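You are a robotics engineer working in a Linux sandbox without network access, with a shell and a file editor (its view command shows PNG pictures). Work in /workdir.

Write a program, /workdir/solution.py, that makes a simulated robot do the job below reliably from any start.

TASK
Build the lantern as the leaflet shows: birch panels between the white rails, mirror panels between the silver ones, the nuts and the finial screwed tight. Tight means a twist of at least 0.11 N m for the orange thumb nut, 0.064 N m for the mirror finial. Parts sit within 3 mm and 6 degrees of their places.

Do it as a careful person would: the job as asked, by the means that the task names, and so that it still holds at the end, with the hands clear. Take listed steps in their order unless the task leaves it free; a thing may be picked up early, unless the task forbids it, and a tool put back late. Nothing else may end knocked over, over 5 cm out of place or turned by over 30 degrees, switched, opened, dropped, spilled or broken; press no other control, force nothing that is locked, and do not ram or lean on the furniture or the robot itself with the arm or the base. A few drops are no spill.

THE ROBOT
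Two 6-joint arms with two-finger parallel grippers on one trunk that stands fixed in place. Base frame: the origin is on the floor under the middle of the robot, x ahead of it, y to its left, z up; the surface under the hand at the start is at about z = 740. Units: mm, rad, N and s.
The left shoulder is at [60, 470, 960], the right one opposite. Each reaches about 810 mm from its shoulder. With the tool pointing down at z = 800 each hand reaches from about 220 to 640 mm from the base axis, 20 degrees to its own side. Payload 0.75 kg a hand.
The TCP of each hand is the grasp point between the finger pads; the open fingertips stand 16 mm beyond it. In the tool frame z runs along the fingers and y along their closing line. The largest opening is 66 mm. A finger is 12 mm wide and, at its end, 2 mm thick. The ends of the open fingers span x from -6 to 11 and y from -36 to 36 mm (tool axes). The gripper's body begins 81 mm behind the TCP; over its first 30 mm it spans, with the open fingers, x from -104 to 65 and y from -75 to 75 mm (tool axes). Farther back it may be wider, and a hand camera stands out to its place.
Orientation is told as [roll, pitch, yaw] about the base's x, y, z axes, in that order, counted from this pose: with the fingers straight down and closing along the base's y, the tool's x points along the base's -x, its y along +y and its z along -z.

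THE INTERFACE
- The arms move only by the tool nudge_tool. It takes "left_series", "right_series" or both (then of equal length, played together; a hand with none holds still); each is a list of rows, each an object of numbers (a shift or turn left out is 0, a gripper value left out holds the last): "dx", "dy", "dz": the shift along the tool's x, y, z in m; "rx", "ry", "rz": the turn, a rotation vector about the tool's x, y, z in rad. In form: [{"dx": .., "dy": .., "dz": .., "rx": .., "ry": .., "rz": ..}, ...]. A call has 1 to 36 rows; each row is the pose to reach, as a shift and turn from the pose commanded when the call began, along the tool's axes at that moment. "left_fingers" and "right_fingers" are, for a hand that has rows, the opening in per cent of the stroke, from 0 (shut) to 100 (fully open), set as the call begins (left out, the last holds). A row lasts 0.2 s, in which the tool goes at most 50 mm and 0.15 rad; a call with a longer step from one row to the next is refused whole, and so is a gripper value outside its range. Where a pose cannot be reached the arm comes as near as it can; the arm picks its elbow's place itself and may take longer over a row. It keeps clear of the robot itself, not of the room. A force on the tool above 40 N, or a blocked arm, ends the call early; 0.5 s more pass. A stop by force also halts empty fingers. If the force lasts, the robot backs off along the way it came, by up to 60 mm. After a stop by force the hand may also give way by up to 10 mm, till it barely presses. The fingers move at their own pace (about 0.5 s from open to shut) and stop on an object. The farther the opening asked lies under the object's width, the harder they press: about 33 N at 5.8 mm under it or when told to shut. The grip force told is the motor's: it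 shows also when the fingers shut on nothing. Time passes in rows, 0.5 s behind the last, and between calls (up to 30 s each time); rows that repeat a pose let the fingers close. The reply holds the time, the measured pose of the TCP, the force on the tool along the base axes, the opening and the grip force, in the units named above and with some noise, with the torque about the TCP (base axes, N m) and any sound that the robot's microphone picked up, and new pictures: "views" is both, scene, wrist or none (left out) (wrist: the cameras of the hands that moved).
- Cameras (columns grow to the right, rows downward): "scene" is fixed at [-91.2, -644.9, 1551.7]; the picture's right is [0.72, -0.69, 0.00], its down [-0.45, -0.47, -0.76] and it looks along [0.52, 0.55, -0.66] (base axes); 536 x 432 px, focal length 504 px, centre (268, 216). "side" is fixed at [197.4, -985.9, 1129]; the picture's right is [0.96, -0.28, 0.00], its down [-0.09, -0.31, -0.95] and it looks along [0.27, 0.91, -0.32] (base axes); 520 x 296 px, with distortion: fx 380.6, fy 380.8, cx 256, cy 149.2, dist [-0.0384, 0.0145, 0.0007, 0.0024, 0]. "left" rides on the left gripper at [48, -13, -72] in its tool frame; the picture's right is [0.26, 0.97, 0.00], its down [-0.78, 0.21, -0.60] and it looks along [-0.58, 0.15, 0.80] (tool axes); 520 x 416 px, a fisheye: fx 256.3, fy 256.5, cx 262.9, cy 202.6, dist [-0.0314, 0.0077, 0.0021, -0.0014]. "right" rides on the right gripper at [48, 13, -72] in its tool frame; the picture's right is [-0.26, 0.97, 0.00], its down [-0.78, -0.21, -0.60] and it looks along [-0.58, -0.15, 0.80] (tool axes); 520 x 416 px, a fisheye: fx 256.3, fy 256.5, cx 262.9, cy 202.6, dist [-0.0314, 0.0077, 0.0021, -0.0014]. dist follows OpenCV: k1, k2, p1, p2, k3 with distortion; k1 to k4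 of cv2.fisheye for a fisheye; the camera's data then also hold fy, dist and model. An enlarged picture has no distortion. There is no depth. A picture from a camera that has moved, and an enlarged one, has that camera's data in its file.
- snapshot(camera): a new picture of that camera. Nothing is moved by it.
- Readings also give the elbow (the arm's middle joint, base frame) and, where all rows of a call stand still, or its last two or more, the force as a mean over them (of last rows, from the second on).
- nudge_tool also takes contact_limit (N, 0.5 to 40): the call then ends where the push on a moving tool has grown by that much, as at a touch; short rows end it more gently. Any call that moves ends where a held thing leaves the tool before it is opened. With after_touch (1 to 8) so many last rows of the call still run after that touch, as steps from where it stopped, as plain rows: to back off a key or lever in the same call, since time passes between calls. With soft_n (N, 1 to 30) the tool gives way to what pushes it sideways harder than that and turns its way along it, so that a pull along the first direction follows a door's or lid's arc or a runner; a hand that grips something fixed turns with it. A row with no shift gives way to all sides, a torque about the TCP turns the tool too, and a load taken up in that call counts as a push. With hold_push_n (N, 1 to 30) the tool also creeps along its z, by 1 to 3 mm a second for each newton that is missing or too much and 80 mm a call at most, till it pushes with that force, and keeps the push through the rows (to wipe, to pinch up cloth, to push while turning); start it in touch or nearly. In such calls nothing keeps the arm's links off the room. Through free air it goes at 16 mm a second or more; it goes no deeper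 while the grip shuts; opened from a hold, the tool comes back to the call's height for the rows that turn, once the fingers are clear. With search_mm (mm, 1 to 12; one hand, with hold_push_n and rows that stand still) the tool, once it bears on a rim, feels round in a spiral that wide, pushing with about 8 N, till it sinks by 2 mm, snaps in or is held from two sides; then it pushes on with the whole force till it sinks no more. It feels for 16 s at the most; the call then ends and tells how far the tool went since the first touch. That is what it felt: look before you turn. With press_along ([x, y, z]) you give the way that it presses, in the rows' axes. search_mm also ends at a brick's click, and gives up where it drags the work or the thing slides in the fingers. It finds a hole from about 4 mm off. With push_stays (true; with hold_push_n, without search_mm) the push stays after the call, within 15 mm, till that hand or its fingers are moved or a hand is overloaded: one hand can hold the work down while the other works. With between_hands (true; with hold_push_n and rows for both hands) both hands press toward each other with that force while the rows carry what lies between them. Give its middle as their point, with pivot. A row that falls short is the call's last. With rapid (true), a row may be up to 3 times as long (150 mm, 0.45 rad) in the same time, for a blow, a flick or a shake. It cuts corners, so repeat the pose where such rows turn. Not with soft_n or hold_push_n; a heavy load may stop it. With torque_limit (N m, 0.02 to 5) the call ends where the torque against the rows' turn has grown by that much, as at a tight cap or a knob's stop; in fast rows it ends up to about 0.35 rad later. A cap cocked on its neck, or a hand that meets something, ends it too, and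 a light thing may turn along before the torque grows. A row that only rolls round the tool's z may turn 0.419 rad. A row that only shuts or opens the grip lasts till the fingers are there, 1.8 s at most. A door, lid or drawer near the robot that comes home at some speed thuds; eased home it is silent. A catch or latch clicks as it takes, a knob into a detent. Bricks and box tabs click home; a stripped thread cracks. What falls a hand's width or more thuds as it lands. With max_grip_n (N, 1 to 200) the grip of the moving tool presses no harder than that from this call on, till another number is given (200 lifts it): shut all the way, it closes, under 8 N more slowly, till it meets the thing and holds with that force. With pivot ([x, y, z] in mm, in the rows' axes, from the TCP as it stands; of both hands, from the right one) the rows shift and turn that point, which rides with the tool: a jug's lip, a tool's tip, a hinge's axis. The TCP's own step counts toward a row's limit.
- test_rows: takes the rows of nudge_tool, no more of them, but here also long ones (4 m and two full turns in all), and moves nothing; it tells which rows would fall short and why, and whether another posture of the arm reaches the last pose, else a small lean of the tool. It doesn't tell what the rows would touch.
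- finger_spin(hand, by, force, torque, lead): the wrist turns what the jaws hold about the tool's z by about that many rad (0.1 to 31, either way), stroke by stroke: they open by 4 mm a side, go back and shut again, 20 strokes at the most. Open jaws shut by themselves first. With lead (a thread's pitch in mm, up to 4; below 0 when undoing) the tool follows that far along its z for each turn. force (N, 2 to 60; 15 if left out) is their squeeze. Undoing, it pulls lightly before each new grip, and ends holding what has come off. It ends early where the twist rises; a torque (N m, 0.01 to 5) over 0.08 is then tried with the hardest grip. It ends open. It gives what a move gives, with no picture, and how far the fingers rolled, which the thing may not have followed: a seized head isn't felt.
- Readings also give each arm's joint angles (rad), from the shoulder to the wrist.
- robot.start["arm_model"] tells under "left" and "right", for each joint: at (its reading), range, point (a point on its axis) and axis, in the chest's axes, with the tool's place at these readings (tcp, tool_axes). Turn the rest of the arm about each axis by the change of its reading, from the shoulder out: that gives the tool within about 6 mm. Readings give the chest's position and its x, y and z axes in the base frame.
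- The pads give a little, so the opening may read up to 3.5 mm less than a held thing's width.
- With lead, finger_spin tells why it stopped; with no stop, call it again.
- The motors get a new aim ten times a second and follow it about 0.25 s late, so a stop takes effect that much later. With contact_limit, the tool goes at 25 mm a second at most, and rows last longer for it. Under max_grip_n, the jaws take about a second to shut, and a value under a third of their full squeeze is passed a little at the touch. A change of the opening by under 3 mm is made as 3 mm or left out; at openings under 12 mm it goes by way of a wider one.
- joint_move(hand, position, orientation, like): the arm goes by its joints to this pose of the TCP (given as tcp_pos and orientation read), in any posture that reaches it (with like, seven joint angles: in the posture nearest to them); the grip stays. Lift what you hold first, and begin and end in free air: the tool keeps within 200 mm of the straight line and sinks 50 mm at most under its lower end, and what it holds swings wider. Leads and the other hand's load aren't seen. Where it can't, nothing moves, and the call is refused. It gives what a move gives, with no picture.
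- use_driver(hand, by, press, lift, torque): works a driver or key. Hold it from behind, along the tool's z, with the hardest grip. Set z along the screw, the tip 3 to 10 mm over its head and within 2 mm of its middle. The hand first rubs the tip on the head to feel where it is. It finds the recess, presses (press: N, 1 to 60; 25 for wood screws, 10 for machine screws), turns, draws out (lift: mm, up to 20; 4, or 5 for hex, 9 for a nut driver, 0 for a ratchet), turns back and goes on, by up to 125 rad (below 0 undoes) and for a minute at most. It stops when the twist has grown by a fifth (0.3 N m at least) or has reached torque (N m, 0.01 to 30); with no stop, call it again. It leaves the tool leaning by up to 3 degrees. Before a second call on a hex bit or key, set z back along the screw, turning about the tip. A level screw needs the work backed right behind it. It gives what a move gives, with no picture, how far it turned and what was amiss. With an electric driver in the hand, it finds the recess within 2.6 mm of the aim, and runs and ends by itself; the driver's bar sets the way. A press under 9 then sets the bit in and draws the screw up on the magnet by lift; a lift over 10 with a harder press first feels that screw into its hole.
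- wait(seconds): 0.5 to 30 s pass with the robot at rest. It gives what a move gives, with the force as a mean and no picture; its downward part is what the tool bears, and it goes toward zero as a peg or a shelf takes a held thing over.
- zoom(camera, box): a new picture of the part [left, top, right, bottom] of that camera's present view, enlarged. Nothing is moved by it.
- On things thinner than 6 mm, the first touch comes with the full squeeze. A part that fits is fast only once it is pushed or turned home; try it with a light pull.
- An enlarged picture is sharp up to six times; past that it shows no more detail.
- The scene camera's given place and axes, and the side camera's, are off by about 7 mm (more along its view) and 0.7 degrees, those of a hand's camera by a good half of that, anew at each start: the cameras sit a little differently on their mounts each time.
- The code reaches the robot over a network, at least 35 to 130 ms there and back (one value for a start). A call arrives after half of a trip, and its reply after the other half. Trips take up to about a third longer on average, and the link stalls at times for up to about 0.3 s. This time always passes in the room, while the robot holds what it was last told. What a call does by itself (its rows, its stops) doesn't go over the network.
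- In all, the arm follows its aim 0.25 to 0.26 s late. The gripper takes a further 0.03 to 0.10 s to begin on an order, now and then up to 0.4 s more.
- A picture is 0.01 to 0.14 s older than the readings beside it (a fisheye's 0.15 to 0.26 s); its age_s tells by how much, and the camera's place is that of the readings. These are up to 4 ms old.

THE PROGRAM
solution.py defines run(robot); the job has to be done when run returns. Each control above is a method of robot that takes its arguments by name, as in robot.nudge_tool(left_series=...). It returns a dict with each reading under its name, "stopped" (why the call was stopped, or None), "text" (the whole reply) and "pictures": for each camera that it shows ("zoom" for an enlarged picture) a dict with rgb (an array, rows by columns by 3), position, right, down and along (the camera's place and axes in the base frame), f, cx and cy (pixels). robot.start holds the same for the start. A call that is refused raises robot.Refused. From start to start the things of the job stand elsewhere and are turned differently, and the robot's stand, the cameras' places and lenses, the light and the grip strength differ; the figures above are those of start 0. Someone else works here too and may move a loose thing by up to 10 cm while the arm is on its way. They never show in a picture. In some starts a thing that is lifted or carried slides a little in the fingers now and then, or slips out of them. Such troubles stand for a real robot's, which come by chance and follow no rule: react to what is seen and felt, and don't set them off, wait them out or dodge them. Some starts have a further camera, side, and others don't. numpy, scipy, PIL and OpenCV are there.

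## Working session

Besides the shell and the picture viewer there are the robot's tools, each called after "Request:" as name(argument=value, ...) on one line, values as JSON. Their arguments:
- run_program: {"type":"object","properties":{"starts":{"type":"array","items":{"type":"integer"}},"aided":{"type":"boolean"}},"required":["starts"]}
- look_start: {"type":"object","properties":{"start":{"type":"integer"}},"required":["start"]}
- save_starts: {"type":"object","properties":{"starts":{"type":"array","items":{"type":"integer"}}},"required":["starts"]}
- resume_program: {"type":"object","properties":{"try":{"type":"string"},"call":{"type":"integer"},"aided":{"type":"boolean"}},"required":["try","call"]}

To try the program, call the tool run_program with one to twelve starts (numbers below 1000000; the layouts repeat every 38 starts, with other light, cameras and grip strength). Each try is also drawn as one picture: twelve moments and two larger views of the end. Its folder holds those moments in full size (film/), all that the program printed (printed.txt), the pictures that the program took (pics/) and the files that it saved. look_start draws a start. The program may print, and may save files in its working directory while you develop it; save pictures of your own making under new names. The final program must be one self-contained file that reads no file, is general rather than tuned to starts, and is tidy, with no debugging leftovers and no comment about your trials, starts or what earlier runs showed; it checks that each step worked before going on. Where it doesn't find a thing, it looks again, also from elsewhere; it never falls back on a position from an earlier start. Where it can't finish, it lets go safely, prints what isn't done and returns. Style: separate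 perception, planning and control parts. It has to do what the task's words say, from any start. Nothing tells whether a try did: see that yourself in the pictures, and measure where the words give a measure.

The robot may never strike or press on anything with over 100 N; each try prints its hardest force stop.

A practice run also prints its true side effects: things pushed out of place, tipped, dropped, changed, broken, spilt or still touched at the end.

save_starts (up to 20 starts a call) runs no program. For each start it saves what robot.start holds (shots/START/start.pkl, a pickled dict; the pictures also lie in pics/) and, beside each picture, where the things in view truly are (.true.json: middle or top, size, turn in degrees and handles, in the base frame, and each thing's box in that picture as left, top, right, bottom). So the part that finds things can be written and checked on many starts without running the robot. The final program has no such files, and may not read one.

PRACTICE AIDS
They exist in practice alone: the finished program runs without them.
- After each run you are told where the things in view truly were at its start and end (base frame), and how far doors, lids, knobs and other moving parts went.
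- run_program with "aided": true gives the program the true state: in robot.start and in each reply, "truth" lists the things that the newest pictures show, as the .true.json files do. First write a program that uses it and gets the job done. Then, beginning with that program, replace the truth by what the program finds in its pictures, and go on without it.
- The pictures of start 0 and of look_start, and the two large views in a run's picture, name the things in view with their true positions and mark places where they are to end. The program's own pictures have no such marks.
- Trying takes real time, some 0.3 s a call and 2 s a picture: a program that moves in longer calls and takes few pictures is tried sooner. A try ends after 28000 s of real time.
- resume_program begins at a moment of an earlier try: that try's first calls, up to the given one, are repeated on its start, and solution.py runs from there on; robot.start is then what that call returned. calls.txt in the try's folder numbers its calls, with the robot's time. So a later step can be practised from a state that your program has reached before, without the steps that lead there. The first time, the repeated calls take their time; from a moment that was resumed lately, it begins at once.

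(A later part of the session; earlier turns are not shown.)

```bash
cd /workdir && wc -l src/*.py && ls dev
```

```text
   183 src/a_geometry.py
   111 src/b_robot.py
    53 src/c_edges.py
   246 src/d_kit.py
   210 src/e_vision.py
   107 src/f_calibration.py
   382 src/g_finding.py
   239 src/h_world.py
   226 src/i_grasps.py
   167 src/k_control.py
   253 src/l_arm.py
   126 src/m_start.py
   120 src/n_look.py
   307 src/o_build.py
  2730 total
base.py
e1.py
e10.py
e11.py
e12.py
e13.py
e14.py
e15.py
e16.py
e2.py
e3.py
e4.py
e5.py
e6.py
e7.py
e8.py
e9.py
harness.py
layouts.py
lib.py
sub.py
vis.py
xlib.py
```

```bash
cd /workdir && cat src/o_build.py
```

```text
# ======================================================================
# The job: taking parts and putting them in their places
# ======================================================================

class Handler(Lookout):
    """Takes a part up and puts it down, checking each step."""

    HOVER, PROBE, CAUGHT, PULL = 9., 5.5, 1.5, 4.5
    # Where a part is tried on the mouth of its place: away from the arm's shoulder and across that.
    PECKS = ((0, 0), (0, 0), (-1.5, 0), (1.3, 0), (-0.7, 1.3), (-0.7, -1.3), (0.7, 1.3), (0.7, -1.3))

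    def take(self, move):
        """Picks a part up. Returns the arm that holds it."""
        thing, take = move.thing, move.take
        arm, way = self.arms[take.side], pickup(thing.kind, thing.pose).way
        rise = min(way[-1][1], 50.)
        thing.pose = take.pose
        self.go(arm, arm.readings(shift(z=rise) @ take.tool), [take.tool], opening=STROKE, rest=1)
        self.check_on(arm, thing)
        tool = thing.pose @ inverse(take.pose) @ take.tool
        if gap(tool, take.tool)[0] > 8:
            raise Trouble("the %s has moved" % thing.kind.name)
        arm.drive.work_fingers(take.opening)
        arm.glide(shift(z=rise - 8) @ tool, shift(z=self.HOVER) @ tool, speed=45.)
        arm.aim(PAD, apply(tool, PAD), self.HOVER, min(1., (take.opening - take.grasp.width) / 14))
        arm.dip(PAD, apply(tool, PAD)[2])
        if thing.kind in PANELS and toppled(thing.pose):
            arm.dip(PAD, apply(tool, PAD)[2] - self.PROBE)
            arm.drive.relax()
        arm.grip()
        note("gripped", arm.drive.opening, tw(inverse(tool) @ arm.tool), self.link.reply[arm.side + "_finger_force"])
        if not arm.feels(take.grasp.width) or arm.drive.opening > take.grasp.width + 3:
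            arm.let_go(take.opening)
            raise Lost(thing, "the fingers missed the %s" % thing.kind.name)
        self.world.lift(thing)
        arm.load = Load(thing, inverse(take.grasp.tool), take.grasp)
        if in_lantern(thing.pose):
            arm.drive.relax()
            arm.glide(shift(z=way[0][1]) @ arm.goal, speed=30.)
        arm.glide(*(along(thing.pose, *step) @ tool for step in way), speed=45.)
        return arm

    def put(self, arm, places):
        """Puts what a hand holds at the first of some places that it can reach."""
        thing = arm.load.thing
        place, put = self.bring(arm, places)
        screw = self.engage(arm, place, put) if place.mouth else None
        if screw:
            self.tighten(arm, screw)
        else:
            self.lower(arm, place, put.pose)
        arm.drive.relax()
        thing.pose = screw.pose(screw.angle, 0) if screw else place.pose
        thing.placed = screw is not None
        self.world.things.append(thing)
        arm.let_go(put.opening)
        arm.back_out(45.)
        arm.drive.work_fingers(STROKE)
        self.confirm(thing)

    def bring(self, arm, places):
        """Carries a held part to just short of a place, and measures it there. Returns the place and the stance."""
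        for _ in range(3):
            place, put = plan_put(self.world, arm.side, arm.load, places)
            turned = [put.pose @ turn_z(-angle) for angle in np.arange(put.sweep, 0, -0.6)]
            tools = [arm.holding(pose) for pose in way_in(place, put) + turned]
            self.go(arm, arm.readings(tools[0]), tools)
            self.watch(arm, place, put.pose, tools)
            arm.glide(arm.holding(last_look(place, put)), speed=70., rest=1)
            self.check_load(arm)
            if gap(arm.holding(put.pose), put.tool)[0] < 6:
                return place, put
            arm.back_out()
        raise Trouble("the %s doesn't keep still in the hand" % place.kind.name)

    def watch(self, arm, place, pose, tools):
        """Sets the other arm's camera where it sees a part meet its place, clear of some poses of the tool."""
        watcher, kind = arm.other, place.kind
        room = self.world.room(watcher.side, [Hand(arm.side, arm.readings(tool), STROKE, arm.load) for tool in tools])
        meeting = at_height(pose, (place.mouth or pose[2, 3]) + self.HOVER)
        points = apply(meeting, kind.skin[kind.skin[:, 2] < 12])
        blockers = Solids.join([self.world.solids(), hand_solids(arm.side, arm.load.grasp.width).at(arm.holding(meeting))])
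        sight = points.mean(0) - (arm.holding(meeting) @ self.calibration.mount[arm.side])[:3, 3]
        sight /= np.linalg.norm(sight)
        options = watch_postures(room, points, blockers, sight)
        camera = watcher.tool @ self.calibration.mount[watcher.side]
        ray = apply(inverse(camera), points.mean(0))
        sees = ray[1] < 0.25 * ray[2] and np.hypot(*ray[:2]) < 0.6 * ray[2]
        merit = watch_merit(camera, points, blockers, sight) if sees else -np.inf
        if room.clearance(watcher.tool, STROKE) < 15:
            merit = None
        note("watch", [round(option[0], 1) for option in options], merit)
        for other_merit, q in options:
            if merit is not None and merit > other_merit - 0.3:
                return
            if watcher.can_travel(q):
                return watcher.travel(q, opening=STROKE)
            note("watch blocked", other_merit)
        if merit is None:
            self.park(watcher)

    def engage(self, arm, place, put):
        """Brings a held part down till its place has caught it. On a thread it returns the screw."""
        hover = at_height(put.pose, place.mouth + self.HOVER + 1)
        arm.glide(arm.holding(last_look(place, put)), arm.holding(hover), speed=45.)
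        for offset in self.PECKS:
            depth = self.peck(arm, place, put.pose, offset)
            if not put.sweep and depth > self.CAUGHT:
                return None
            if put.sweep and -1.5 < depth < 3.5:
                screw = Screw(arm, put)
                screw.start()
                if self.thread_holds(arm, place):
                    return screw
            arm.glide(shift(z=hover[2, 3] - arm.held[2, 3]) @ arm.tool, arm.holding(hover), speed=45., rest=1)
            self.check_load(arm)
            if gap(arm.held, hover)[1] > 1 * DEG or gap(arm.held, hover)[0] > 3:
                arm.glide(arm.holding(hover), speed=40.)
        raise Trouble("the %s doesn't go into its place" % place.kind.name)

    def peck(self, arm, place, pose, offset):
        """Sets a held part on the mouth of its place with a light push. Returns how deep it has sunk in."""
        tip = arm.load.in_hand[:3, 3]
        aside = apply(turn_z(heading(pose[:3, 3] - self.calibration.shoulder(arm.side))), (*offset, 0))
        arm.aim(tip, np.r_[(pose[:3, 3] + aside)[:2], place.mouth + 1], self.HOVER, 0.5)
        arm.dip(tip, max(place.mouth - self.PROBE, pose[2, 3] - 0.5 if pose[2, 3] > place.pose[2, 3] + 1 else 0.))
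        if not place.kind.thread and -0.3 < place.mouth - arm.held[2, 3] <= self.CAUGHT:
            arm.dip(tip, arm.held[2, 3] - 4)
        note("PECK", place.kind.name, offset, arm.held[:3, 3] - [*pose[:2, 3], place.mouth], tw(inverse(pose) @ arm.held)[3:])
        return place.mouth - arm.held[2, 3] if np.linalg.norm((arm.held - pose)[:2, 3]) < 4 else -np.inf

    def thread_holds(self, arm, place):
        """Tries a thread with a light pull: the hand is held back, or the loose part under it comes along."""
        before = arm.held[2, 3]
        arm.dip(arm.load.in_hand[:3, 3], before + self.PULL)
        rise = arm.held[2, 3] - before
        note("PULL", rise)
        if rise > self.PULL / 2 and place.on:
            carrier, = self.world.placed(place.on)
            seen = self.check_place(carrier)
            rise -= 0. if seen is None else seen[2, 3] - carrier.pose[2, 3]
        return rise < self.PULL / 2

    def tighten(self, arm, screw):
        """Drives a caught screw home. Where the fingers come off, it makes sure of the part and goes on."""
        thing, arm.load = arm.load.thing, None
        for _ in range(3):
            try:
                return screw.drive_home()
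            except Trouble as trouble:
                note("TROUBLE", trouble)
                arm.let_go(screw.put.opening)
                arm.back_out()
            screw.hold, screw.left = screw.grasp.tool, max(screw.left, 0)
            self.go(arm, arm.readings(screw.tool(30.)), rest=1)
            thing.pose = screw.pose(screw.angle, screw.left)
            if self.check_place(thing) is None:
                raise Lost(thing, "the %s has come off its thread" % thing.kind.name)
            arm.glide(screw.tool(screw.RAISE), speed=30.)
        arm.back_out()
        raise Hopeless("the %s can't be screwed tight" % thing.kind.name)

    def lower(self, arm, place, pose):
        """Lowers a held part, stage by stage, to a pose. If that is on its seat, it is pressed on lightly."""
        end = pose[2, 3] - (3 if pose[2, 3] < place.pose[2, 3] + 1 else 0)
        for _ in range(2):
            height = np.inf
            while height > end and arm.held[2, 3] < height + 8:
                height = max(end, arm.held[2, 3] - 28 if arm.held[2, 3] > end + 34 else end)
                arm.glide(arm.holding(at_height(pose, height)), speed=35.)
                note("lower", height, arm.held[:3, 3] - pose[:3, 3], tw(inverse(pose) @ arm.held)[3:], self.link.reply[arm.side + "_force"])
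            off = (arm.held - pose)[:3, 3]
            if off[2] < (2.2 if place.mouth else 4.) and np.hypot(*off[:2]) < 4:
                return
            arm.drive.relax()
            self.check_load(arm)
        raise Trouble("the %s doesn't go down to its seat" % place.kind.name)

    def confirm(self, thing):
        """Looks at a part that has been let go.

        If it is neither to be seen there nor anywhere round about, it is where the hand felt it to be.
        """
        seen = self.check_place(thing, 0.6 if thing.placed else 0.45)
        others = len(self.world.loose(thing.kind)) - 1
        if thing.placed:
            if seen is not None and seen[2, 3] > thing.pose[2, 3] + 3:
                print("The %s is tight, but seems to stand too high." % thing.kind.name)
        elif seen is not None:
            thing.pose = seen if in_lantern(seen) else thing.pose
        else:
            self.world.things.remove(thing)
            self.search(thing.pose[:3, 3], [self.SURE])
            if len(self.world.loose(thing.kind)) <= others:
                self.world.things.append(thing)


class Builder(Handler):
    """Works through the leaflet."""

    TRIES = 9

    def __init__(self, robot):
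        super().__init__(robot)
        self.todo = None

    def persist(self, step, tries, seat=None):
        """Repeats a step till it says that it is through, putting right what goes wrong in between."""
        trouble = None
        for _ in range(tries):
            try:
                if trouble:
                    self.recover(trouble, seat)
                trouble = None
                checkpoint(self, seat and seat.kind.name)
                if step():
                    return
            except Trouble as error:
                trouble = error
                note("TROUBLE", trouble)
        raise Hopeless(trouble or "too many tries")

    def recover(self, trouble, seat):
        """Takes the hands up and, if a part has got lost, looks for it: in its seat, then round about."""
        if isinstance(trouble, Lost) and trouble.thing in self.world.things:
            self.world.things.remove(trouble.thing)
        for arm in sorted(self.arms.values(), key=lambda arm: -arm.tool[2, 3]):
            arm.back_out()
        if isinstance(trouble, Lost):
            near_seat = in_lantern(trouble.thing.pose) and not seat.kind.thread
            seen = self.check_place(Thing(seat.kind, seat.pose), 0.6) if near_seat else None
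            if seen is None:
                self.search(trouble.thing.pose[:3, 3])
            else:
                self.world.things.append(Thing(seat.kind, seen))

    def prepare(self):
        self.wake()
        views = []
        for side in ("right", "left"):
            views += self.calibrate(self.arms[side], first=not views)
            self.park(self.arms[side])
        far = self.world.from_robot((1, 0.2, 0))
        self.todo = [seat for step in leaflet(white_sides(views))
                     for seat in sorted(step, key=lambda seat: -seat.pose[:3, 3] @ far)]
        self.world.slots = [seat for seat in self.todo if seat.kind in PANELS]
        self.survey(views[::4], fallen=False)
        return True

    def build(self):
        while self.todo:
            seat = self.located(self.todo[0])
            self.persist(lambda: self.advance(seat), self.TRIES, seat)
            self.todo.pop(0)

    def located(self, seat):
        """A seat where the part that carries it has come to sit."""
        if seat.on is None:
            return seat
        carrier, = self.world.placed(seat.on)
        aside = apply(carrier.pose, (0, 0, seat.pose[2, 3] - carrier.pose[2, 3]))[:2]
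        return seat._replace(pose=shift(*aside) @ seat.pose)

    def filled(self, seat):
        for thing in self.world.loose(seat.kind):
            thing.placed = not seat.kind.thread and sits_in(seat, thing.pose)
        return any(gap(thing.pose, seat.pose)[0] < 8 for thing in self.world.placed(seat.kind))

    def advance(self, seat):
        """Makes one move toward filling a seat. True if it is filled."""
        arm = next((arm for arm in self.arms.values() if arm.load), None)
        if arm:
            self.put(arm, [seat] + refuges(self.world, seat.kind))
        elif not self.filled(seat):
            if not self.world.loose(seat.kind):
                self.survey()
            if not self.world.loose(seat.kind):
                raise Hopeless("no %s is to be found" % seat.kind.name)
            move = plan_next(self.world, seat)
            note("PLAN", seat.kind.name, move.take.side, move.cost, np.arccos(-move.put.tool[2, 2]) / DEG, move.place is seat, move.place.pose[:3, 3], move.put.sweep / DEG)
            self.put(self.take(move), [move.place])
        return self.filled(seat)

    def withdraw(self):
        """Sets down what a hand still holds, and takes both hands clear."""
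        for arm in sorted(self.arms.values(), key=lambda arm: (not arm.load, -arm.tool[2, 3])):
            try:
                if arm.load:
                    self.put(arm, refuges(self.world, arm.load.thing.kind))
                self.go(arm, self.parking(arm))
            except Trouble as trouble:
                print("The %s hand stays where it is: %s." % (arm.side, trouble))


def run(robot):
    builder = Builder(robot)
    try:
        builder.persist(builder.prepare, 2)
        builder.build()
        print("The lantern is built.")
    except (Hopeless, Trouble) as reason:
        undone = Counter(KIT) - Counter(thing.kind for thing in builder.world.placed())
        print("Not finished: %s. Not in place: %s." % (reason, ", ".join("%d x %s" % (count, kind.name)
                                                                         for kind, count in undone.items())))
    builder.withdraw()
```

```bash
cd /workdir && cat src/d_kit.py src/i_grasps.py
```

```text
# ======================================================================
# Models: the kit
#
# A part's axes have their origin in the middle of its underside. The base's
# are the world's: side k faces k * 60 degrees, and rod k stands 30 degrees
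# further on. The even rods are the long, threaded ones.
# ======================================================================

SCALE = 1.008
PLATE_RADIUS, PLATE_TOP = 83. * SCALE, 14.
RAILS = np.array([(49.59, 53.37), (58.52, 62.32)]) * SCALE
SLOT = RAILS.mean()
RAIL_HALF, RAIL_TOP = 20.97 * SCALE, 14 + 11.5 * SCALE
RING, RING_TOP = np.array([21.98, 25.9]) * SCALE, 14 + 8.73 * SCALE
ROD_CIRCLE, ROD_RADIUS = 64.61 * SCALE, 3.
ROD_TOPS = (14 + 111.2 * SCALE, 14 + 50.46 * SCALE) * 3
RODS = corners(6, ROD_CIRCLE, 0., 30 * DEG)


class Model:
    """A thing's shape: convex bodies, lasting edges, and upright cylinders whose outlines show."""

    def __init__(self, hulls, edges, cylinders=()):
        self.solids = Solids.of(hulls) if hulls else None
        self.skin = np.vstack([surface(h) for h in hulls]) if hulls else None
        self.lasting, self.cylinders = np.vstack(edges), cylinders

    def edges(self, eye):
        return np.vstack([self.lasting] + [flanks(eye, **cylinder) for cylinder in self.cylinders])


class Assembly:
    """Things at their poses, as one model."""

    def __init__(self, things):
        self.things, self.solids = things, Solids.join([thing.solids for thing in things])

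    def edges(self, eye):
        return np.vstack([moved(thing.kind.edges(apply(inverse(thing.pose), eye)), thing.pose) for thing in self.things])


def rail_hulls(side):
    return [apply(turn_z(side * 60 * DEG), box(rail, (-RAIL_HALF, RAIL_HALF), (PLATE_TOP, RAIL_TOP)))
            for rail in RAILS]


def rod_outline(rod, low=PLATE_TOP + 12, high=None):
    return dict(radius=ROD_RADIUS, low=low, high=high or ROD_TOPS[rod] - 2, centre=RODS[rod, :2], step=6.)


def base_model(rods):
    hulls = [prism(6, PLATE_RADIUS, 0, PLATE_TOP, 30 * DEG), prism(12, RING[1], PLATE_TOP, RING_TOP)]
    edges = [circle(-RING[0], RING_TOP, 1, 36), circle(RING[1], RING_TOP, 1, 36),
             polygon(corners(6, PLATE_RADIUS, PLATE_TOP, 30 * DEG), step=6.)]
    for side in range(6):
        hulls += rail_hulls(side)
        for near, far in RAILS:
            top = np.array([(near, -RAIL_HALF), (far, -RAIL_HALF), (far, RAIL_HALF), (near, RAIL_HALF)])
            edges.append(moved(polygon(np.c_[top, [RAIL_TOP] * 4], 1, 5.), turn_z(side * 60 * DEG)))
        if rods:
            hulls.append(prism(6, ROD_RADIUS, PLATE_TOP, ROD_TOPS[side]) + RODS[side])
    return Model(hulls, edges, [rod_outline(rod) for rod in range(6) if rods])


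BASE, BARE_BASE = base_model(rods=True), base_model(rods=False)

Grasp = namedtuple("Grasp", "tool width cost")
# A thread: its pitch, the degrees from where it catches to its seat, the twist that it needs, the grip for that.
Thread = namedtuple("Thread", "pitch turn twist grip")


class Kind(Model):
    """A kind of part: its shape, the turns about its axis that leave it alike, and how to hold it.

    Its first edges, and the others at their height, are its outline as it stands. A part that may
    topple has the `length` of its body. Unless it is alike at both ends, it has a `top_mark`:
    points where it looks lighter in red than at the same points of the other end.
    """

    def __init__(self, name, shape, folds, grasps, length=None, top_mark=None, thread=None):
        super().__init__(*shape)
        self.name, self.folds, self.length, self.top_mark, self.thread = name, folds, length, top_mark, thread
        self.grasps = sorted(grasps, key=lambda grasp: grasp.cost)
        self.height, self.radius = self.skin[:, 2].max(), np.hypot(*self.skin[:, :2].T).max()
        self.turns = [turn_z(2 * np.pi * k / (folds or 24)) for k in range(folds or 24)]
        self.middle, self.span = np.array([0, 0, self.height / 2]), np.hypot(self.radius, self.height / 2)
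        self.outline = self.lasting[self.lasting[:, 2] == self.lasting[0, 2]]
        self.lying_turns = [np.eye(4), turn_z(np.pi)] if length else self.turns
        if length:
            self.end_for_end = shift(z=length) @ turn_y(np.pi)
            if top_mark is None:
                self.lying_turns += [self.end_for_end @ turn for turn in self.lying_turns]

    def resting(self, turn):
        """The pose in which the part, turned some way, has its middle over the origin and touches z = 0."""
        return shift(*-apply(turn, self.middle)[:2], -apply(turn, self.solids.points)[:, 2].min()) @ turn


def grasps_at(point, width, azimuths=(0,), tilts=range(0, 71, 10), floor=1.5, cost=0.):
    """Grasps with the pads at a point, or as much higher as keeps the fingertips over a floor."""
    for azimuth, tilt, roll in itertools.product(azimuths, tilts, (0, 180)):
        tool = shift(*point) @ lean(azimuth * DEG, tilt * DEG, roll * DEG) @ shift(*-PAD)
        lift = max(0., floor - apply(tool, FINGER.points)[:, 2].min())
        yield Grasp(shift(z=lift) @ tool, width, cost + min(5., abs(tilt - 15) / 30 + (tilt / 55) ** 4) + roll / 150)


def lying_grasps(z, width, depth, tilts=(85, 100, 115), cost=0.):
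    """Grasps for a part that lies on its side, with the fingertips `depth` beyond its axis."""
    for grasp in grasps_at((0, 0, z), width, tilts=tilts, floor=-np.inf, cost=cost):
        yield grasp._replace(tool=shift(x=depth - apply(grasp.tool, FINGER.points)[:, 0].max()) @ grasp.tool)


def rectangle(x, y, z):
    return np.array([(-x, -y, z), (x, -y, z), (x, y, z), (-x, y, z)], float)


def uprights(points, low, high, step):
    return [line((x, y, low), (x, y, high), (x, y, 0), 0, step) for x, y, _ in points]


def candle_kind():
    radius, top = 22., 52.4
    shape = ([prism(24, radius, 0, top), prism(6, 5.5, top, 74)], [circle(radius, top, 0, 36), circle(radius, 0, 0, 36)],
             [dict(radius=radius, low=2, high=top - 2)])
    grasps = [*grasps_at((0, 0, 36), 2 * radius), *grasps_at((0, 0, 45), 2 * radius, cost=0.5),
              *lying_grasps(26, 2 * radius, 12.)]
    return Kind("candle", shape, 0, grasps, top, box((0,), (-1, 0, 1), (61, 64, 67)))


def post_kind():
    radius, top = 8., 94.5
    shape = ([prism(16, radius, 0, top)], [circle(radius, top, 1), circle(-3.2, top, 1, 16), circle(radius, 0)],
             [dict(radius=radius, low=2, high=top - 2)])
    grasps = [*grasps_at((0, 0, 70), 2 * radius), *grasps_at((0, 0, 82), 2 * radius, cost=0.8),
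              *lying_grasps(45, 2 * radius, 6.5), *lying_grasps(20, 2 * radius, 6.5, cost=0.5)]
    return Kind("post", shape, 0, grasps, top)


def panel_kind(name, top_mark=None):
    """A panel is held by its faces, the nearer its corner the less gladly; lying flat, by its edges."""
    thick, half, top = 2.45, 22.9, 93.
    edges = [polygon(rectangle(thick, half, top), 1), polygon(rectangle(thick, half, 0))]
    edges += uprights(rectangle(thick, half, 0), 0, top, 4.)
    spots = ((0, 75, 0., range(0, 41, 10)), (0, 82, 0.6, range(0, 51, 10)), (12, 82, 1.2, range(0, 51, 10)),
             (0, 89, 2., range(40, 66, 5)), (12, 89, 2.5, range(40, 66, 5)),
             (0, 92, 4., (60, 65, 70)), (-6, 92, 4., (60, 65, 70)), (-11, 93, 4.5, (55, 60, 65)),
             (-15, 94, 5.5, (55, 60, 65)))
    grasps = [grasp for way in (1, -1) for along, z, cost, tilts in spots
              for grasp in grasps_at((0, way * along, z), 2 * thick, (90 * way,), tilts, cost=cost)]
    for z, cost in ((62, 0.), (76, 0.7), (46, 0.7), (25, 1.2)):
        grasps += lying_grasps(z, 2 * half, thick + 1.5, (55, 65, 75, 90, 110), cost)
    shape = [box((-thick, thick), (-half, half), (0, top))], edges
    return Kind(name, shape, 2, grasps, top, top_mark)


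def frame_kind():
    top = 8.2
    outer, inner = corners(6, 83.2, 0, 30 * DEG), corners(6, 43.9, 0, 30 * DEG)
    hulls = [np.vstack([ring[[k - 1, k]] + [0, 0, z] for ring in (outer, inner) for z in (0, top)]) for k in range(6)]
    edges = [polygon(ring + [0, 0, z], step=5., hole=ring is inner) for ring in (outer, inner) for z in (top, 0)]
    edges += [moved(circle(-3.8, top, 0, 12), shift(*rod)) for rod in RODS[::2]]
    grasps = [grasp for side in (0, 60) for grasp in
              grasps_at(apply(turn_z(side * DEG), (55, 0, 0)), 34., (side + 90, side - 90), range(0, 51, 10), 1.2)]
    return Kind("frame", (hulls, edges), 3, grasps)


def roof_kind():
    eaves, ridge = corners(6, 52.1, 8.5, 30 * DEG), corners(6, 13.9, 28.6, 30 * DEG)
    knob, knob_top = 11.8, 39.8
    hulls = [np.vstack([eaves, eaves - [0, 0, 3], ridge]), prism(6, 43., 0, 5.5, 30 * DEG),
             prism(16, knob, 28.6, knob_top), prism(6, 3., knob_top, 48.5)]
    edges = [polygon(eaves, step=5.), circle(knob, knob_top)]
    edges += [line(low, high, np.cross((0, 0, 1), low), 0, 5.) for low, high in zip(eaves, ridge)]
    return Kind("roof", (hulls, edges, [dict(radius=knob, low=30, high=39)]), 6,
                grasps_at((0, 0, 0), 2 * knob, (0, 15, 30, 45), floor=30.))


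def nut_kind():
    radius, top = 10.75, 14.5
    shape = ([np.vstack([prism(24, radius, 0, top), corners(12, 4.5, 20.5)])],
             [circle(radius, top, 0, 36), circle(radius, 0, 0, 36)], [dict(radius=radius, low=1, high=top - 1, step=2.)])
    grasps = grasps_at((0, 0, 0), 21., tilts=(0, 10, 20, 30, 35, 40, 45, 50, 60, 70), floor=2.)
    grasps = [*grasps, *lying_grasps(7, 21., 8.)]
    return Kind("nut", shape, 0, grasps, top, box((0,), (-2, 0, 2), (18, 19)), Thread(1., 2130, 0.11, FULL_GRIP))


def finial_kind():
    half, top = 12.2, 23.
    edges = [polygon(rectangle(half, half, top), step=2.), polygon(rectangle(12, 12, 0), step=6.)]
    edges += uprights(rectangle(12, 12, 0), 0, top, 3.)
    return Kind("finial", ([box((-half, half), (-half, half), (0, top))], edges), 4, grasps_at((0, 0, 9), 24., floor=3.),
                thread=Thread(0.8, 2130, 0.064, 8.))


CANDLE, POST, FRAME, ROOF, NUT, FINIAL = (make() for make in
                                          (candle_kind, post_kind, frame_kind, roof_kind, nut_kind, finial_kind))
BIRCH, MIRROR = panel_kind("birch panel", box((-1, 1), range(-20, 21, 5), (91,))), panel_kind("mirror panel")
PANELS = (BIRCH, MIRROR)
HOLDER_TOP = 10.5
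HOLDER = Model([box((-10, 10), (-23, 23), (0, HOLDER_TOP))], [polygon(rectangle(10, 23, HOLDER_TOP))])
PEG = Model([prism(8, 4.5, 0, 21)], [circle(4.5, 21)])
# What keeps a part upright on the mat, and stays there.
STANDS = {POST: PEG, BIRCH: HOLDER, MIRROR: HOLDER}
KIT = {CANDLE: 1, POST: 6, BIRCH: 3, MIRROR: 3, FRAME: 1, NUT: 3, ROOF: 1, FINIAL: 1}

FLOOR = 15.8
POST_TOP = FLOOR + 94.8
FRAME_TOP = POST_TOP + 8.5
ROOF_FOOT = FRAME_TOP - 5.5
KNOB_TOP, STUD_TOP = ROOF_FOOT + 39.8, ROOF_FOOT + 48.5

# A place for a part: its pose there, the turns that do as well, and the way out as steps aside (along
# the part's x) and up. If something takes the part in, `mouth` is the height of the part's underside
# where the two first meet. `skews` are the angles by which a hand may stand askew there, and `slacks`
# the poses, each with a cost, from which the part slides home by itself. `on` is the kind of part that
# carries the place, if that isn't the base, and `cost` what it costs to leave a part there for a while.
Place = namedtuple("Place", "kind pose turns way mouth skews slacks on cost",
                   defaults=[None, (0.,), [(np.eye(4), 0.)], None, 2.])
SLOT_SLACKS = [(shift(z=rise) @ turn_z(yaw * DEG) @ turn_y(-inward * DEG), rise / 3 + inward + abs(yaw) / 2)
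               for rise, inward, yaw in ((0, 0, 0), (3, 0, 0), (6, 0, 0), (5, 1.5, 1), (5, 1.5, -1),
                                         (6, 3, 2), (6, 3, -2), (7, 4, 3), (7, 4, -3))]
SLOT_WAY = [(0, RAIL_TOP - FLOOR + 10), (15, RAIL_TOP - FLOOR + 10), (15, POST_TOP - FLOOR + 16)]


def seat(kind, pose, mouth, over=24., on=None):
    return Place(kind, pose, kind.turns, [(0, mouth - pose[2, 3] + over)], mouth, on=on)


def slot(kind, side):
    """A panel comes down beside the two posts and then goes in between them."""
    pose = turn_z(side * 60 * DEG) @ shift(SLOT, 0, FLOOR)
    return Place(kind, pose, kind.turns, SLOT_WAY, RAIL_TOP, slacks=SLOT_SLACKS)


def leaflet(white_sides):
    """The leaflet's steps in their order, each a list of places."""
    return [[seat(CANDLE, shift(z=FLOOR), RING_TOP, over=55.)],
            [seat(POST, shift(*RODS[rod, :2], FLOOR), ROD_TOPS[rod]) for rod in range(6)],
            [slot(BIRCH, side) for side in range(6) if side in white_sides],
            [slot(MIRROR, side) for side in range(6) if side not in white_sides],
            [seat(FRAME, shift(z=POST_TOP), ROD_TOPS[0])],
            [seat(NUT, shift(*RODS[rod, :2], FRAME_TOP), ROD_TOPS[rod]) for rod in (0, 2, 4)],
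            [seat(ROOF, shift(z=ROOF_FOOT), FRAME_TOP, over=32., on=FRAME)],
            [seat(FINIAL, shift(z=KNOB_TOP), STUD_TOP, on=ROOF)]]


# ======================================================================
# Planning: which hand takes a part, and how
# ======================================================================

# How a hand stands at a place: the part's pose and the tool's, the open fingers' width and, on a
# thread, the angle through which it can turn from there.
Stance = namedtuple("Stance", "cost side grasp pose tool opening sweep", defaults=[0.])
Move = namedtuple("Move", "cost thing take place put")
# By how much the open fingers are wider than the part, and the least gap that they leave to anything.
Leeway = namedtuple("Leeway", "play gap")

TO_TAKE, TO_TAKE_WEDGED = Leeway(18., 2.), Leeway(8., -3.)
TO_LEAVE, TO_LEAVE_AS_HELD = Leeway(10., 0.8), Leeway(10., -1.)
EASY_COST, HARD_COST, WORST_COST = 3.2, 16., 36.
SWEEP_STEP, LEAST_SWEEP = 10 * DEG, 40 * DEG


def along(pose, aside, up):
    """The shift that takes a part from its place to a point of the way out."""
    return shift(*aside * pose[:3, 0] + [0, 0, up])


def strain(q):
    """How awkward a posture is: stretched out, twisted, or with the wrist nearly straight."""
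    beyond = np.maximum(0, [q[1] - 1.13, q[1] - 1.205, 0.95 - q[2], 0.6 - q[4], abs(q[3]), abs(q[5])])
    return beyond @ [20, 100, 3, 4, 0.4, 0.15]


def least_gap(room, tools, opening, enough):
    """The least gap round the hand along straight lines through some poses."""
    least = np.inf
    for start, end in zip(tools, tools[1:]):
        done, length = 0., gap(start, end)[0]
        while least >= enough and done < length:
            here = room.clearance(blend(start, end, done / length), opening, low=True)
            least, done = min(least, here), done + max(5., 1.5 * here)
    return least


def plain_stances(room, place, grasp, opening):
    """The stances at a place that the arm can reach."""
    for turn, skew, (slack, cost) in itertools.product(place.turns, place.skews, place.slacks):
        pose = place.pose @ slack @ turn
        tool = pose @ grasp.tool @ shift(*PAD) @ turn_x(skew) @ shift(*-PAD)
        low = room.readings(tool)
        high = None if low is None else room.readings(along(pose, *place.way[-1]) @ tool)
        if high is not None and np.abs(high - low).max() < 1.:
            yield Stance(max(strain(low), strain(high)) + abs(skew) * 12 + cost, room.side, grasp, pose, tool, opening)


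def sweeping_stances(room, place, grasp):
    """The stances on a thread from which the hand can turn clockwise through a free sweep."""
    kind, count = place.kind, round(2 * np.pi / SWEEP_STEP)
    opening = 2 * kind.radius + TO_LEAVE.play + 2
    poses = [place.pose @ turn_z(-step * SWEEP_STEP) for step in range(count)]
    postures = []
    for tool in (pose @ grasp.tool for pose in poses):
        q, high = room.readings(tool), room.readings(shift(z=place.way[-1][1]) @ tool)
        good = q is not None and high is not None and q[1] < 1.18 and q[2] > 0.55 and q[4] > 0.35 and abs(q[5]) < 2.75
        postures.append(q if good and room.clearance(shift(z=2) @ tool, opening, low=True) > 2.5 else None)
    joined = [a is not None and b is not None and np.abs(a - b).max() < 0.5
              for a, b in zip(postures, postures[1:] + postures[:1])]
    period = round(count / kind.folds) if kind.folds else 1
    for first in (step for step in range(count) if joined[step] and not joined[step - 1]):
        steps = (joined * 2).index(False, first) - first
        pose, sweep = poses[(first + steps % period // 2) % count], (steps - steps % period) * SWEEP_STEP
        if sweep >= LEAST_SWEEP:
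            yield Stance(3 / sweep, room.side, grasp, pose, pose @ grasp.tool, opening, sweep)


def stance(room, place, grasp, leeway, limit=np.inf):
    """The best way to stand at a place with a grasp, at a cost under a limit; None if there is none."""
    if place.kind.thread and place.mouth:
        options = sweeping_stances(room, place, grasp)
    else:
        options = plain_stances(room, place, grasp, min(grasp.width + leeway.play, STROKE))
    best = None
    for option in sorted(options, key=lambda option: option.cost):
        if option.cost >= limit:
            break
        tool = option.tool
        least = least_gap(room, [tool, shift(z=place.way[-1][1]) @ tool], option.opening, leeway.gap)
        if least >= leeway.gap and len(place.way) > 1:
            tools = [tool] + [along(option.pose, *step) @ tool for step in place.way]
            least = min(least, least_gap(room, tools, grasp.width, leeway.gap))
        cost = option.cost + max(0., 7 - least) * 0.15 + max(0., 2 - least)
        if least >= leeway.gap and cost < limit:
            best, limit = option._replace(cost=cost), cost
    return best


class Goal:
    """A place to bring a part to, with the cost from there on and the stances that were worked out for it."""

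    def __init__(self, place, to_go=0.):
        self.place, self.to_go, self.stances = place, to_go, {}

    def stance(self, room, index, limit):
        """The stance for leaving a part here with the grasp of an index, if there is one under a limit."""
        tried, put = self.stances.get((room.side, index), (0., None))
        if put is None and tried < limit:
            put = stance(room, self.place, self.place.kind.grasps[index], TO_LEAVE, limit)
            self.stances[room.side, index] = limit, put
        return put if put and put.cost < limit else None


def plan_move(rooms, starts, goal, leeway, limit):
    """The easiest way for one hand to carry a part to a goal; `starts` maps parts to their places."""
    best = None
    for (index, grasp), room in itertools.product(enumerate(goal.place.kind.grasps), rooms):
        spent = goal.to_go + grasp.cost
        put = goal.stance(room, index, limit - spent)
        for thing, start in starts.items() if put else ():
            take = stance(room, start, grasp, leeway, 2 * (limit - spent - put.cost))
            if take:
                limit = spent + put.cost + take.cost / 2
                best = Move(limit, thing, take, goal.place, put)
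    return best


def free_spots(world, radius):
    """Spots on the mat with room round a part of some size, those that suit both arms first."""
    solids = world.solids()
    spots = world.from_robot(box(*(np.arange(low + radius, high - radius, 35) for low, high in World.MAT), (0,)))
    spots = spots[solids.distance(spots + [0, 0, 5]) > max(radius + 8, 45)]
    return sorted(spots, key=lambda spot: max(np.linalg.norm(spot - world.calibration.shoulder(side)) for side in SIDES))


def stopovers(world, kind):
    """Free places where a part may stand till it is taken anew. A panel doesn't stand safely by itself."""
    if kind in PANELS:
        places = [slot._replace(kind=kind, cost=2. if slot.kind is kind else 5.) for slot in world.slots]
        places += [seat(kind, holder.pose, HOLDER_TOP)._replace(cost=4.) for holder in world.loose(HOLDER)]
        return sorted(filter(world.vacant, places), key=lambda place: place.cost)
    yaws = np.arange(0, 360 / kind.folds, 30) * DEG if kind.folds else [0.]
    return [Place(kind, shift(*spot) @ turn_z(yaw), kind.turns, [(0, 45)])
            for spot in free_spots(world, kind.radius)[:12:2] for yaw in yaws]


def laybys(world, kind):
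    """Places in the open where a fallen part may be laid, to be taken from a better side."""
    spots = free_spots(world, kind.height / 2)[:9:2] if kind.length else []
    return [Place(kind, shift(*spot) @ kind.resting(turn_z(yaw * DEG) @ turn_y(np.pi / 2)), kind.lying_turns, [(0, 45)])
            for spot in spots for yaw in range(0, 360, 45)]


def refuges(world, kind):
    return stopovers(world, kind) + laybys(world, kind)


def in_lantern(pose):
    return np.hypot(*pose[:2, 3]) < PLATE_RADIUS


def sits_in(seat, pose):
    """Whether a part at a pose is well within what its seat allows."""
    off, period = inverse(seat.pose) @ pose, 2 * np.pi / (seat.kind.folds or 360)
    yaw = (heading(off[:2, 0]) + period / 2) % period - period / 2
    return np.linalg.norm(off[:3, 3]) < 2.6 and abs(yaw) < 4.5 * DEG and off[2, 2] > np.cos(4.5 * DEG)


def way_in(place, put):
    """A part's poses on the way to its place, the place itself last."""
    return [along(put.pose, *step) @ put.pose for step in reversed(place.way)] + [put.pose]


def last_look(place, put):
    """The pose on the way in at which a part is measured: the last before it comes close to anything."""
    return way_in(place, put)[max(0, len(place.way) - 2)]


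def pickup(kind, pose):
    """Where a loose part is, as a place to take it from. A panel may be taken askew from its holder."""
    place = Place(kind, pose, kind.lying_turns if toppled(pose) else kind.turns, [(0, 50)])
    if kind in PANELS and not toppled(pose):
        if in_lantern(pose):
            return place._replace(way=SLOT_WAY)
        return place._replace(way=[(0, 36)], skews=np.array([0, -4, 4, -8, 8]) * DEG)
    return place._replace(way=[(0, max(30., ROD_TOPS[0] + 5 - pose[2, 3]))]) if in_lantern(pose) else place


def best_leg(rooms, starts, goals, leeway, limit):
    """The move to one of some goals that leaves the least to do."""
    best = None
    for goal in goals:
        best = plan_move(rooms, starts, goal, leeway, best.cost - 0.3 if best else limit) or best
    return best


def goals_before(rooms, stops, goals, limit):
    """Those of some stops from which a goal can be reached, as goals themselves, the nearest to the end first."""
    legs = [best_leg(rooms, {None: pickup(stop.kind, stop.pose)}, goals, TO_TAKE, limit - stop.cost) for stop in stops]
    goals = [Goal(stop, stop.cost + leg.cost) for stop, leg in zip(stops, legs) if leg]
    return sorted(goals, key=lambda goal: goal.to_go)


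def plan_next(world, seat):
    """Which loose part goes to a seat, and its next move: straight there if that is easy enough."""
    rooms, things = [world.room(side) for side in SIDES], world.loose(seat.kind)
    things = [thing for thing in things if in_lantern(thing.pose)] or things
    starts = {thing: pickup(thing.kind, thing.pose) for thing in things}
    goals, stops = [Goal(seat)], [stop for stop in stopovers(world, seat.kind) if gap(stop.pose, seat.pose)[0] > 1]
    best = best_leg(rooms, starts, goals, TO_TAKE, WORST_COST)
    fallen = any(toppled(thing.pose) for thing in things)
    for easy, stops in ((EASY_COST, stops), (HARD_COST, laybys(world, seat.kind) if fallen else stops)):
        limit = best.cost if best else WORST_COST
        if limit > easy:
            earlier = goals_before(rooms, stops, goals[:4], limit)
            best = best_leg(rooms, starts, earlier, TO_TAKE, limit) or best
            goals += earlier
    best = best or best_leg(rooms, starts, goals, TO_TAKE_WEDGED, WORST_COST)
    if best is None:
        raise Trouble("no way to bring the %s to its place" % seat.kind.name)
    return best


def plan_put(world, side, load, places):
    """The first of some places to which a hand can bring what it holds, and its stance there."""
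    room, grasp = world.room(side), load.grasp._replace(tool=inverse(load.in_hand))
    for place in places:
        put = stance(room, place, grasp, TO_LEAVE_AS_HELD)
        if put:
            return place, put
    raise Trouble("no place for the %s as it is held" % load.thing.kind.name)
```

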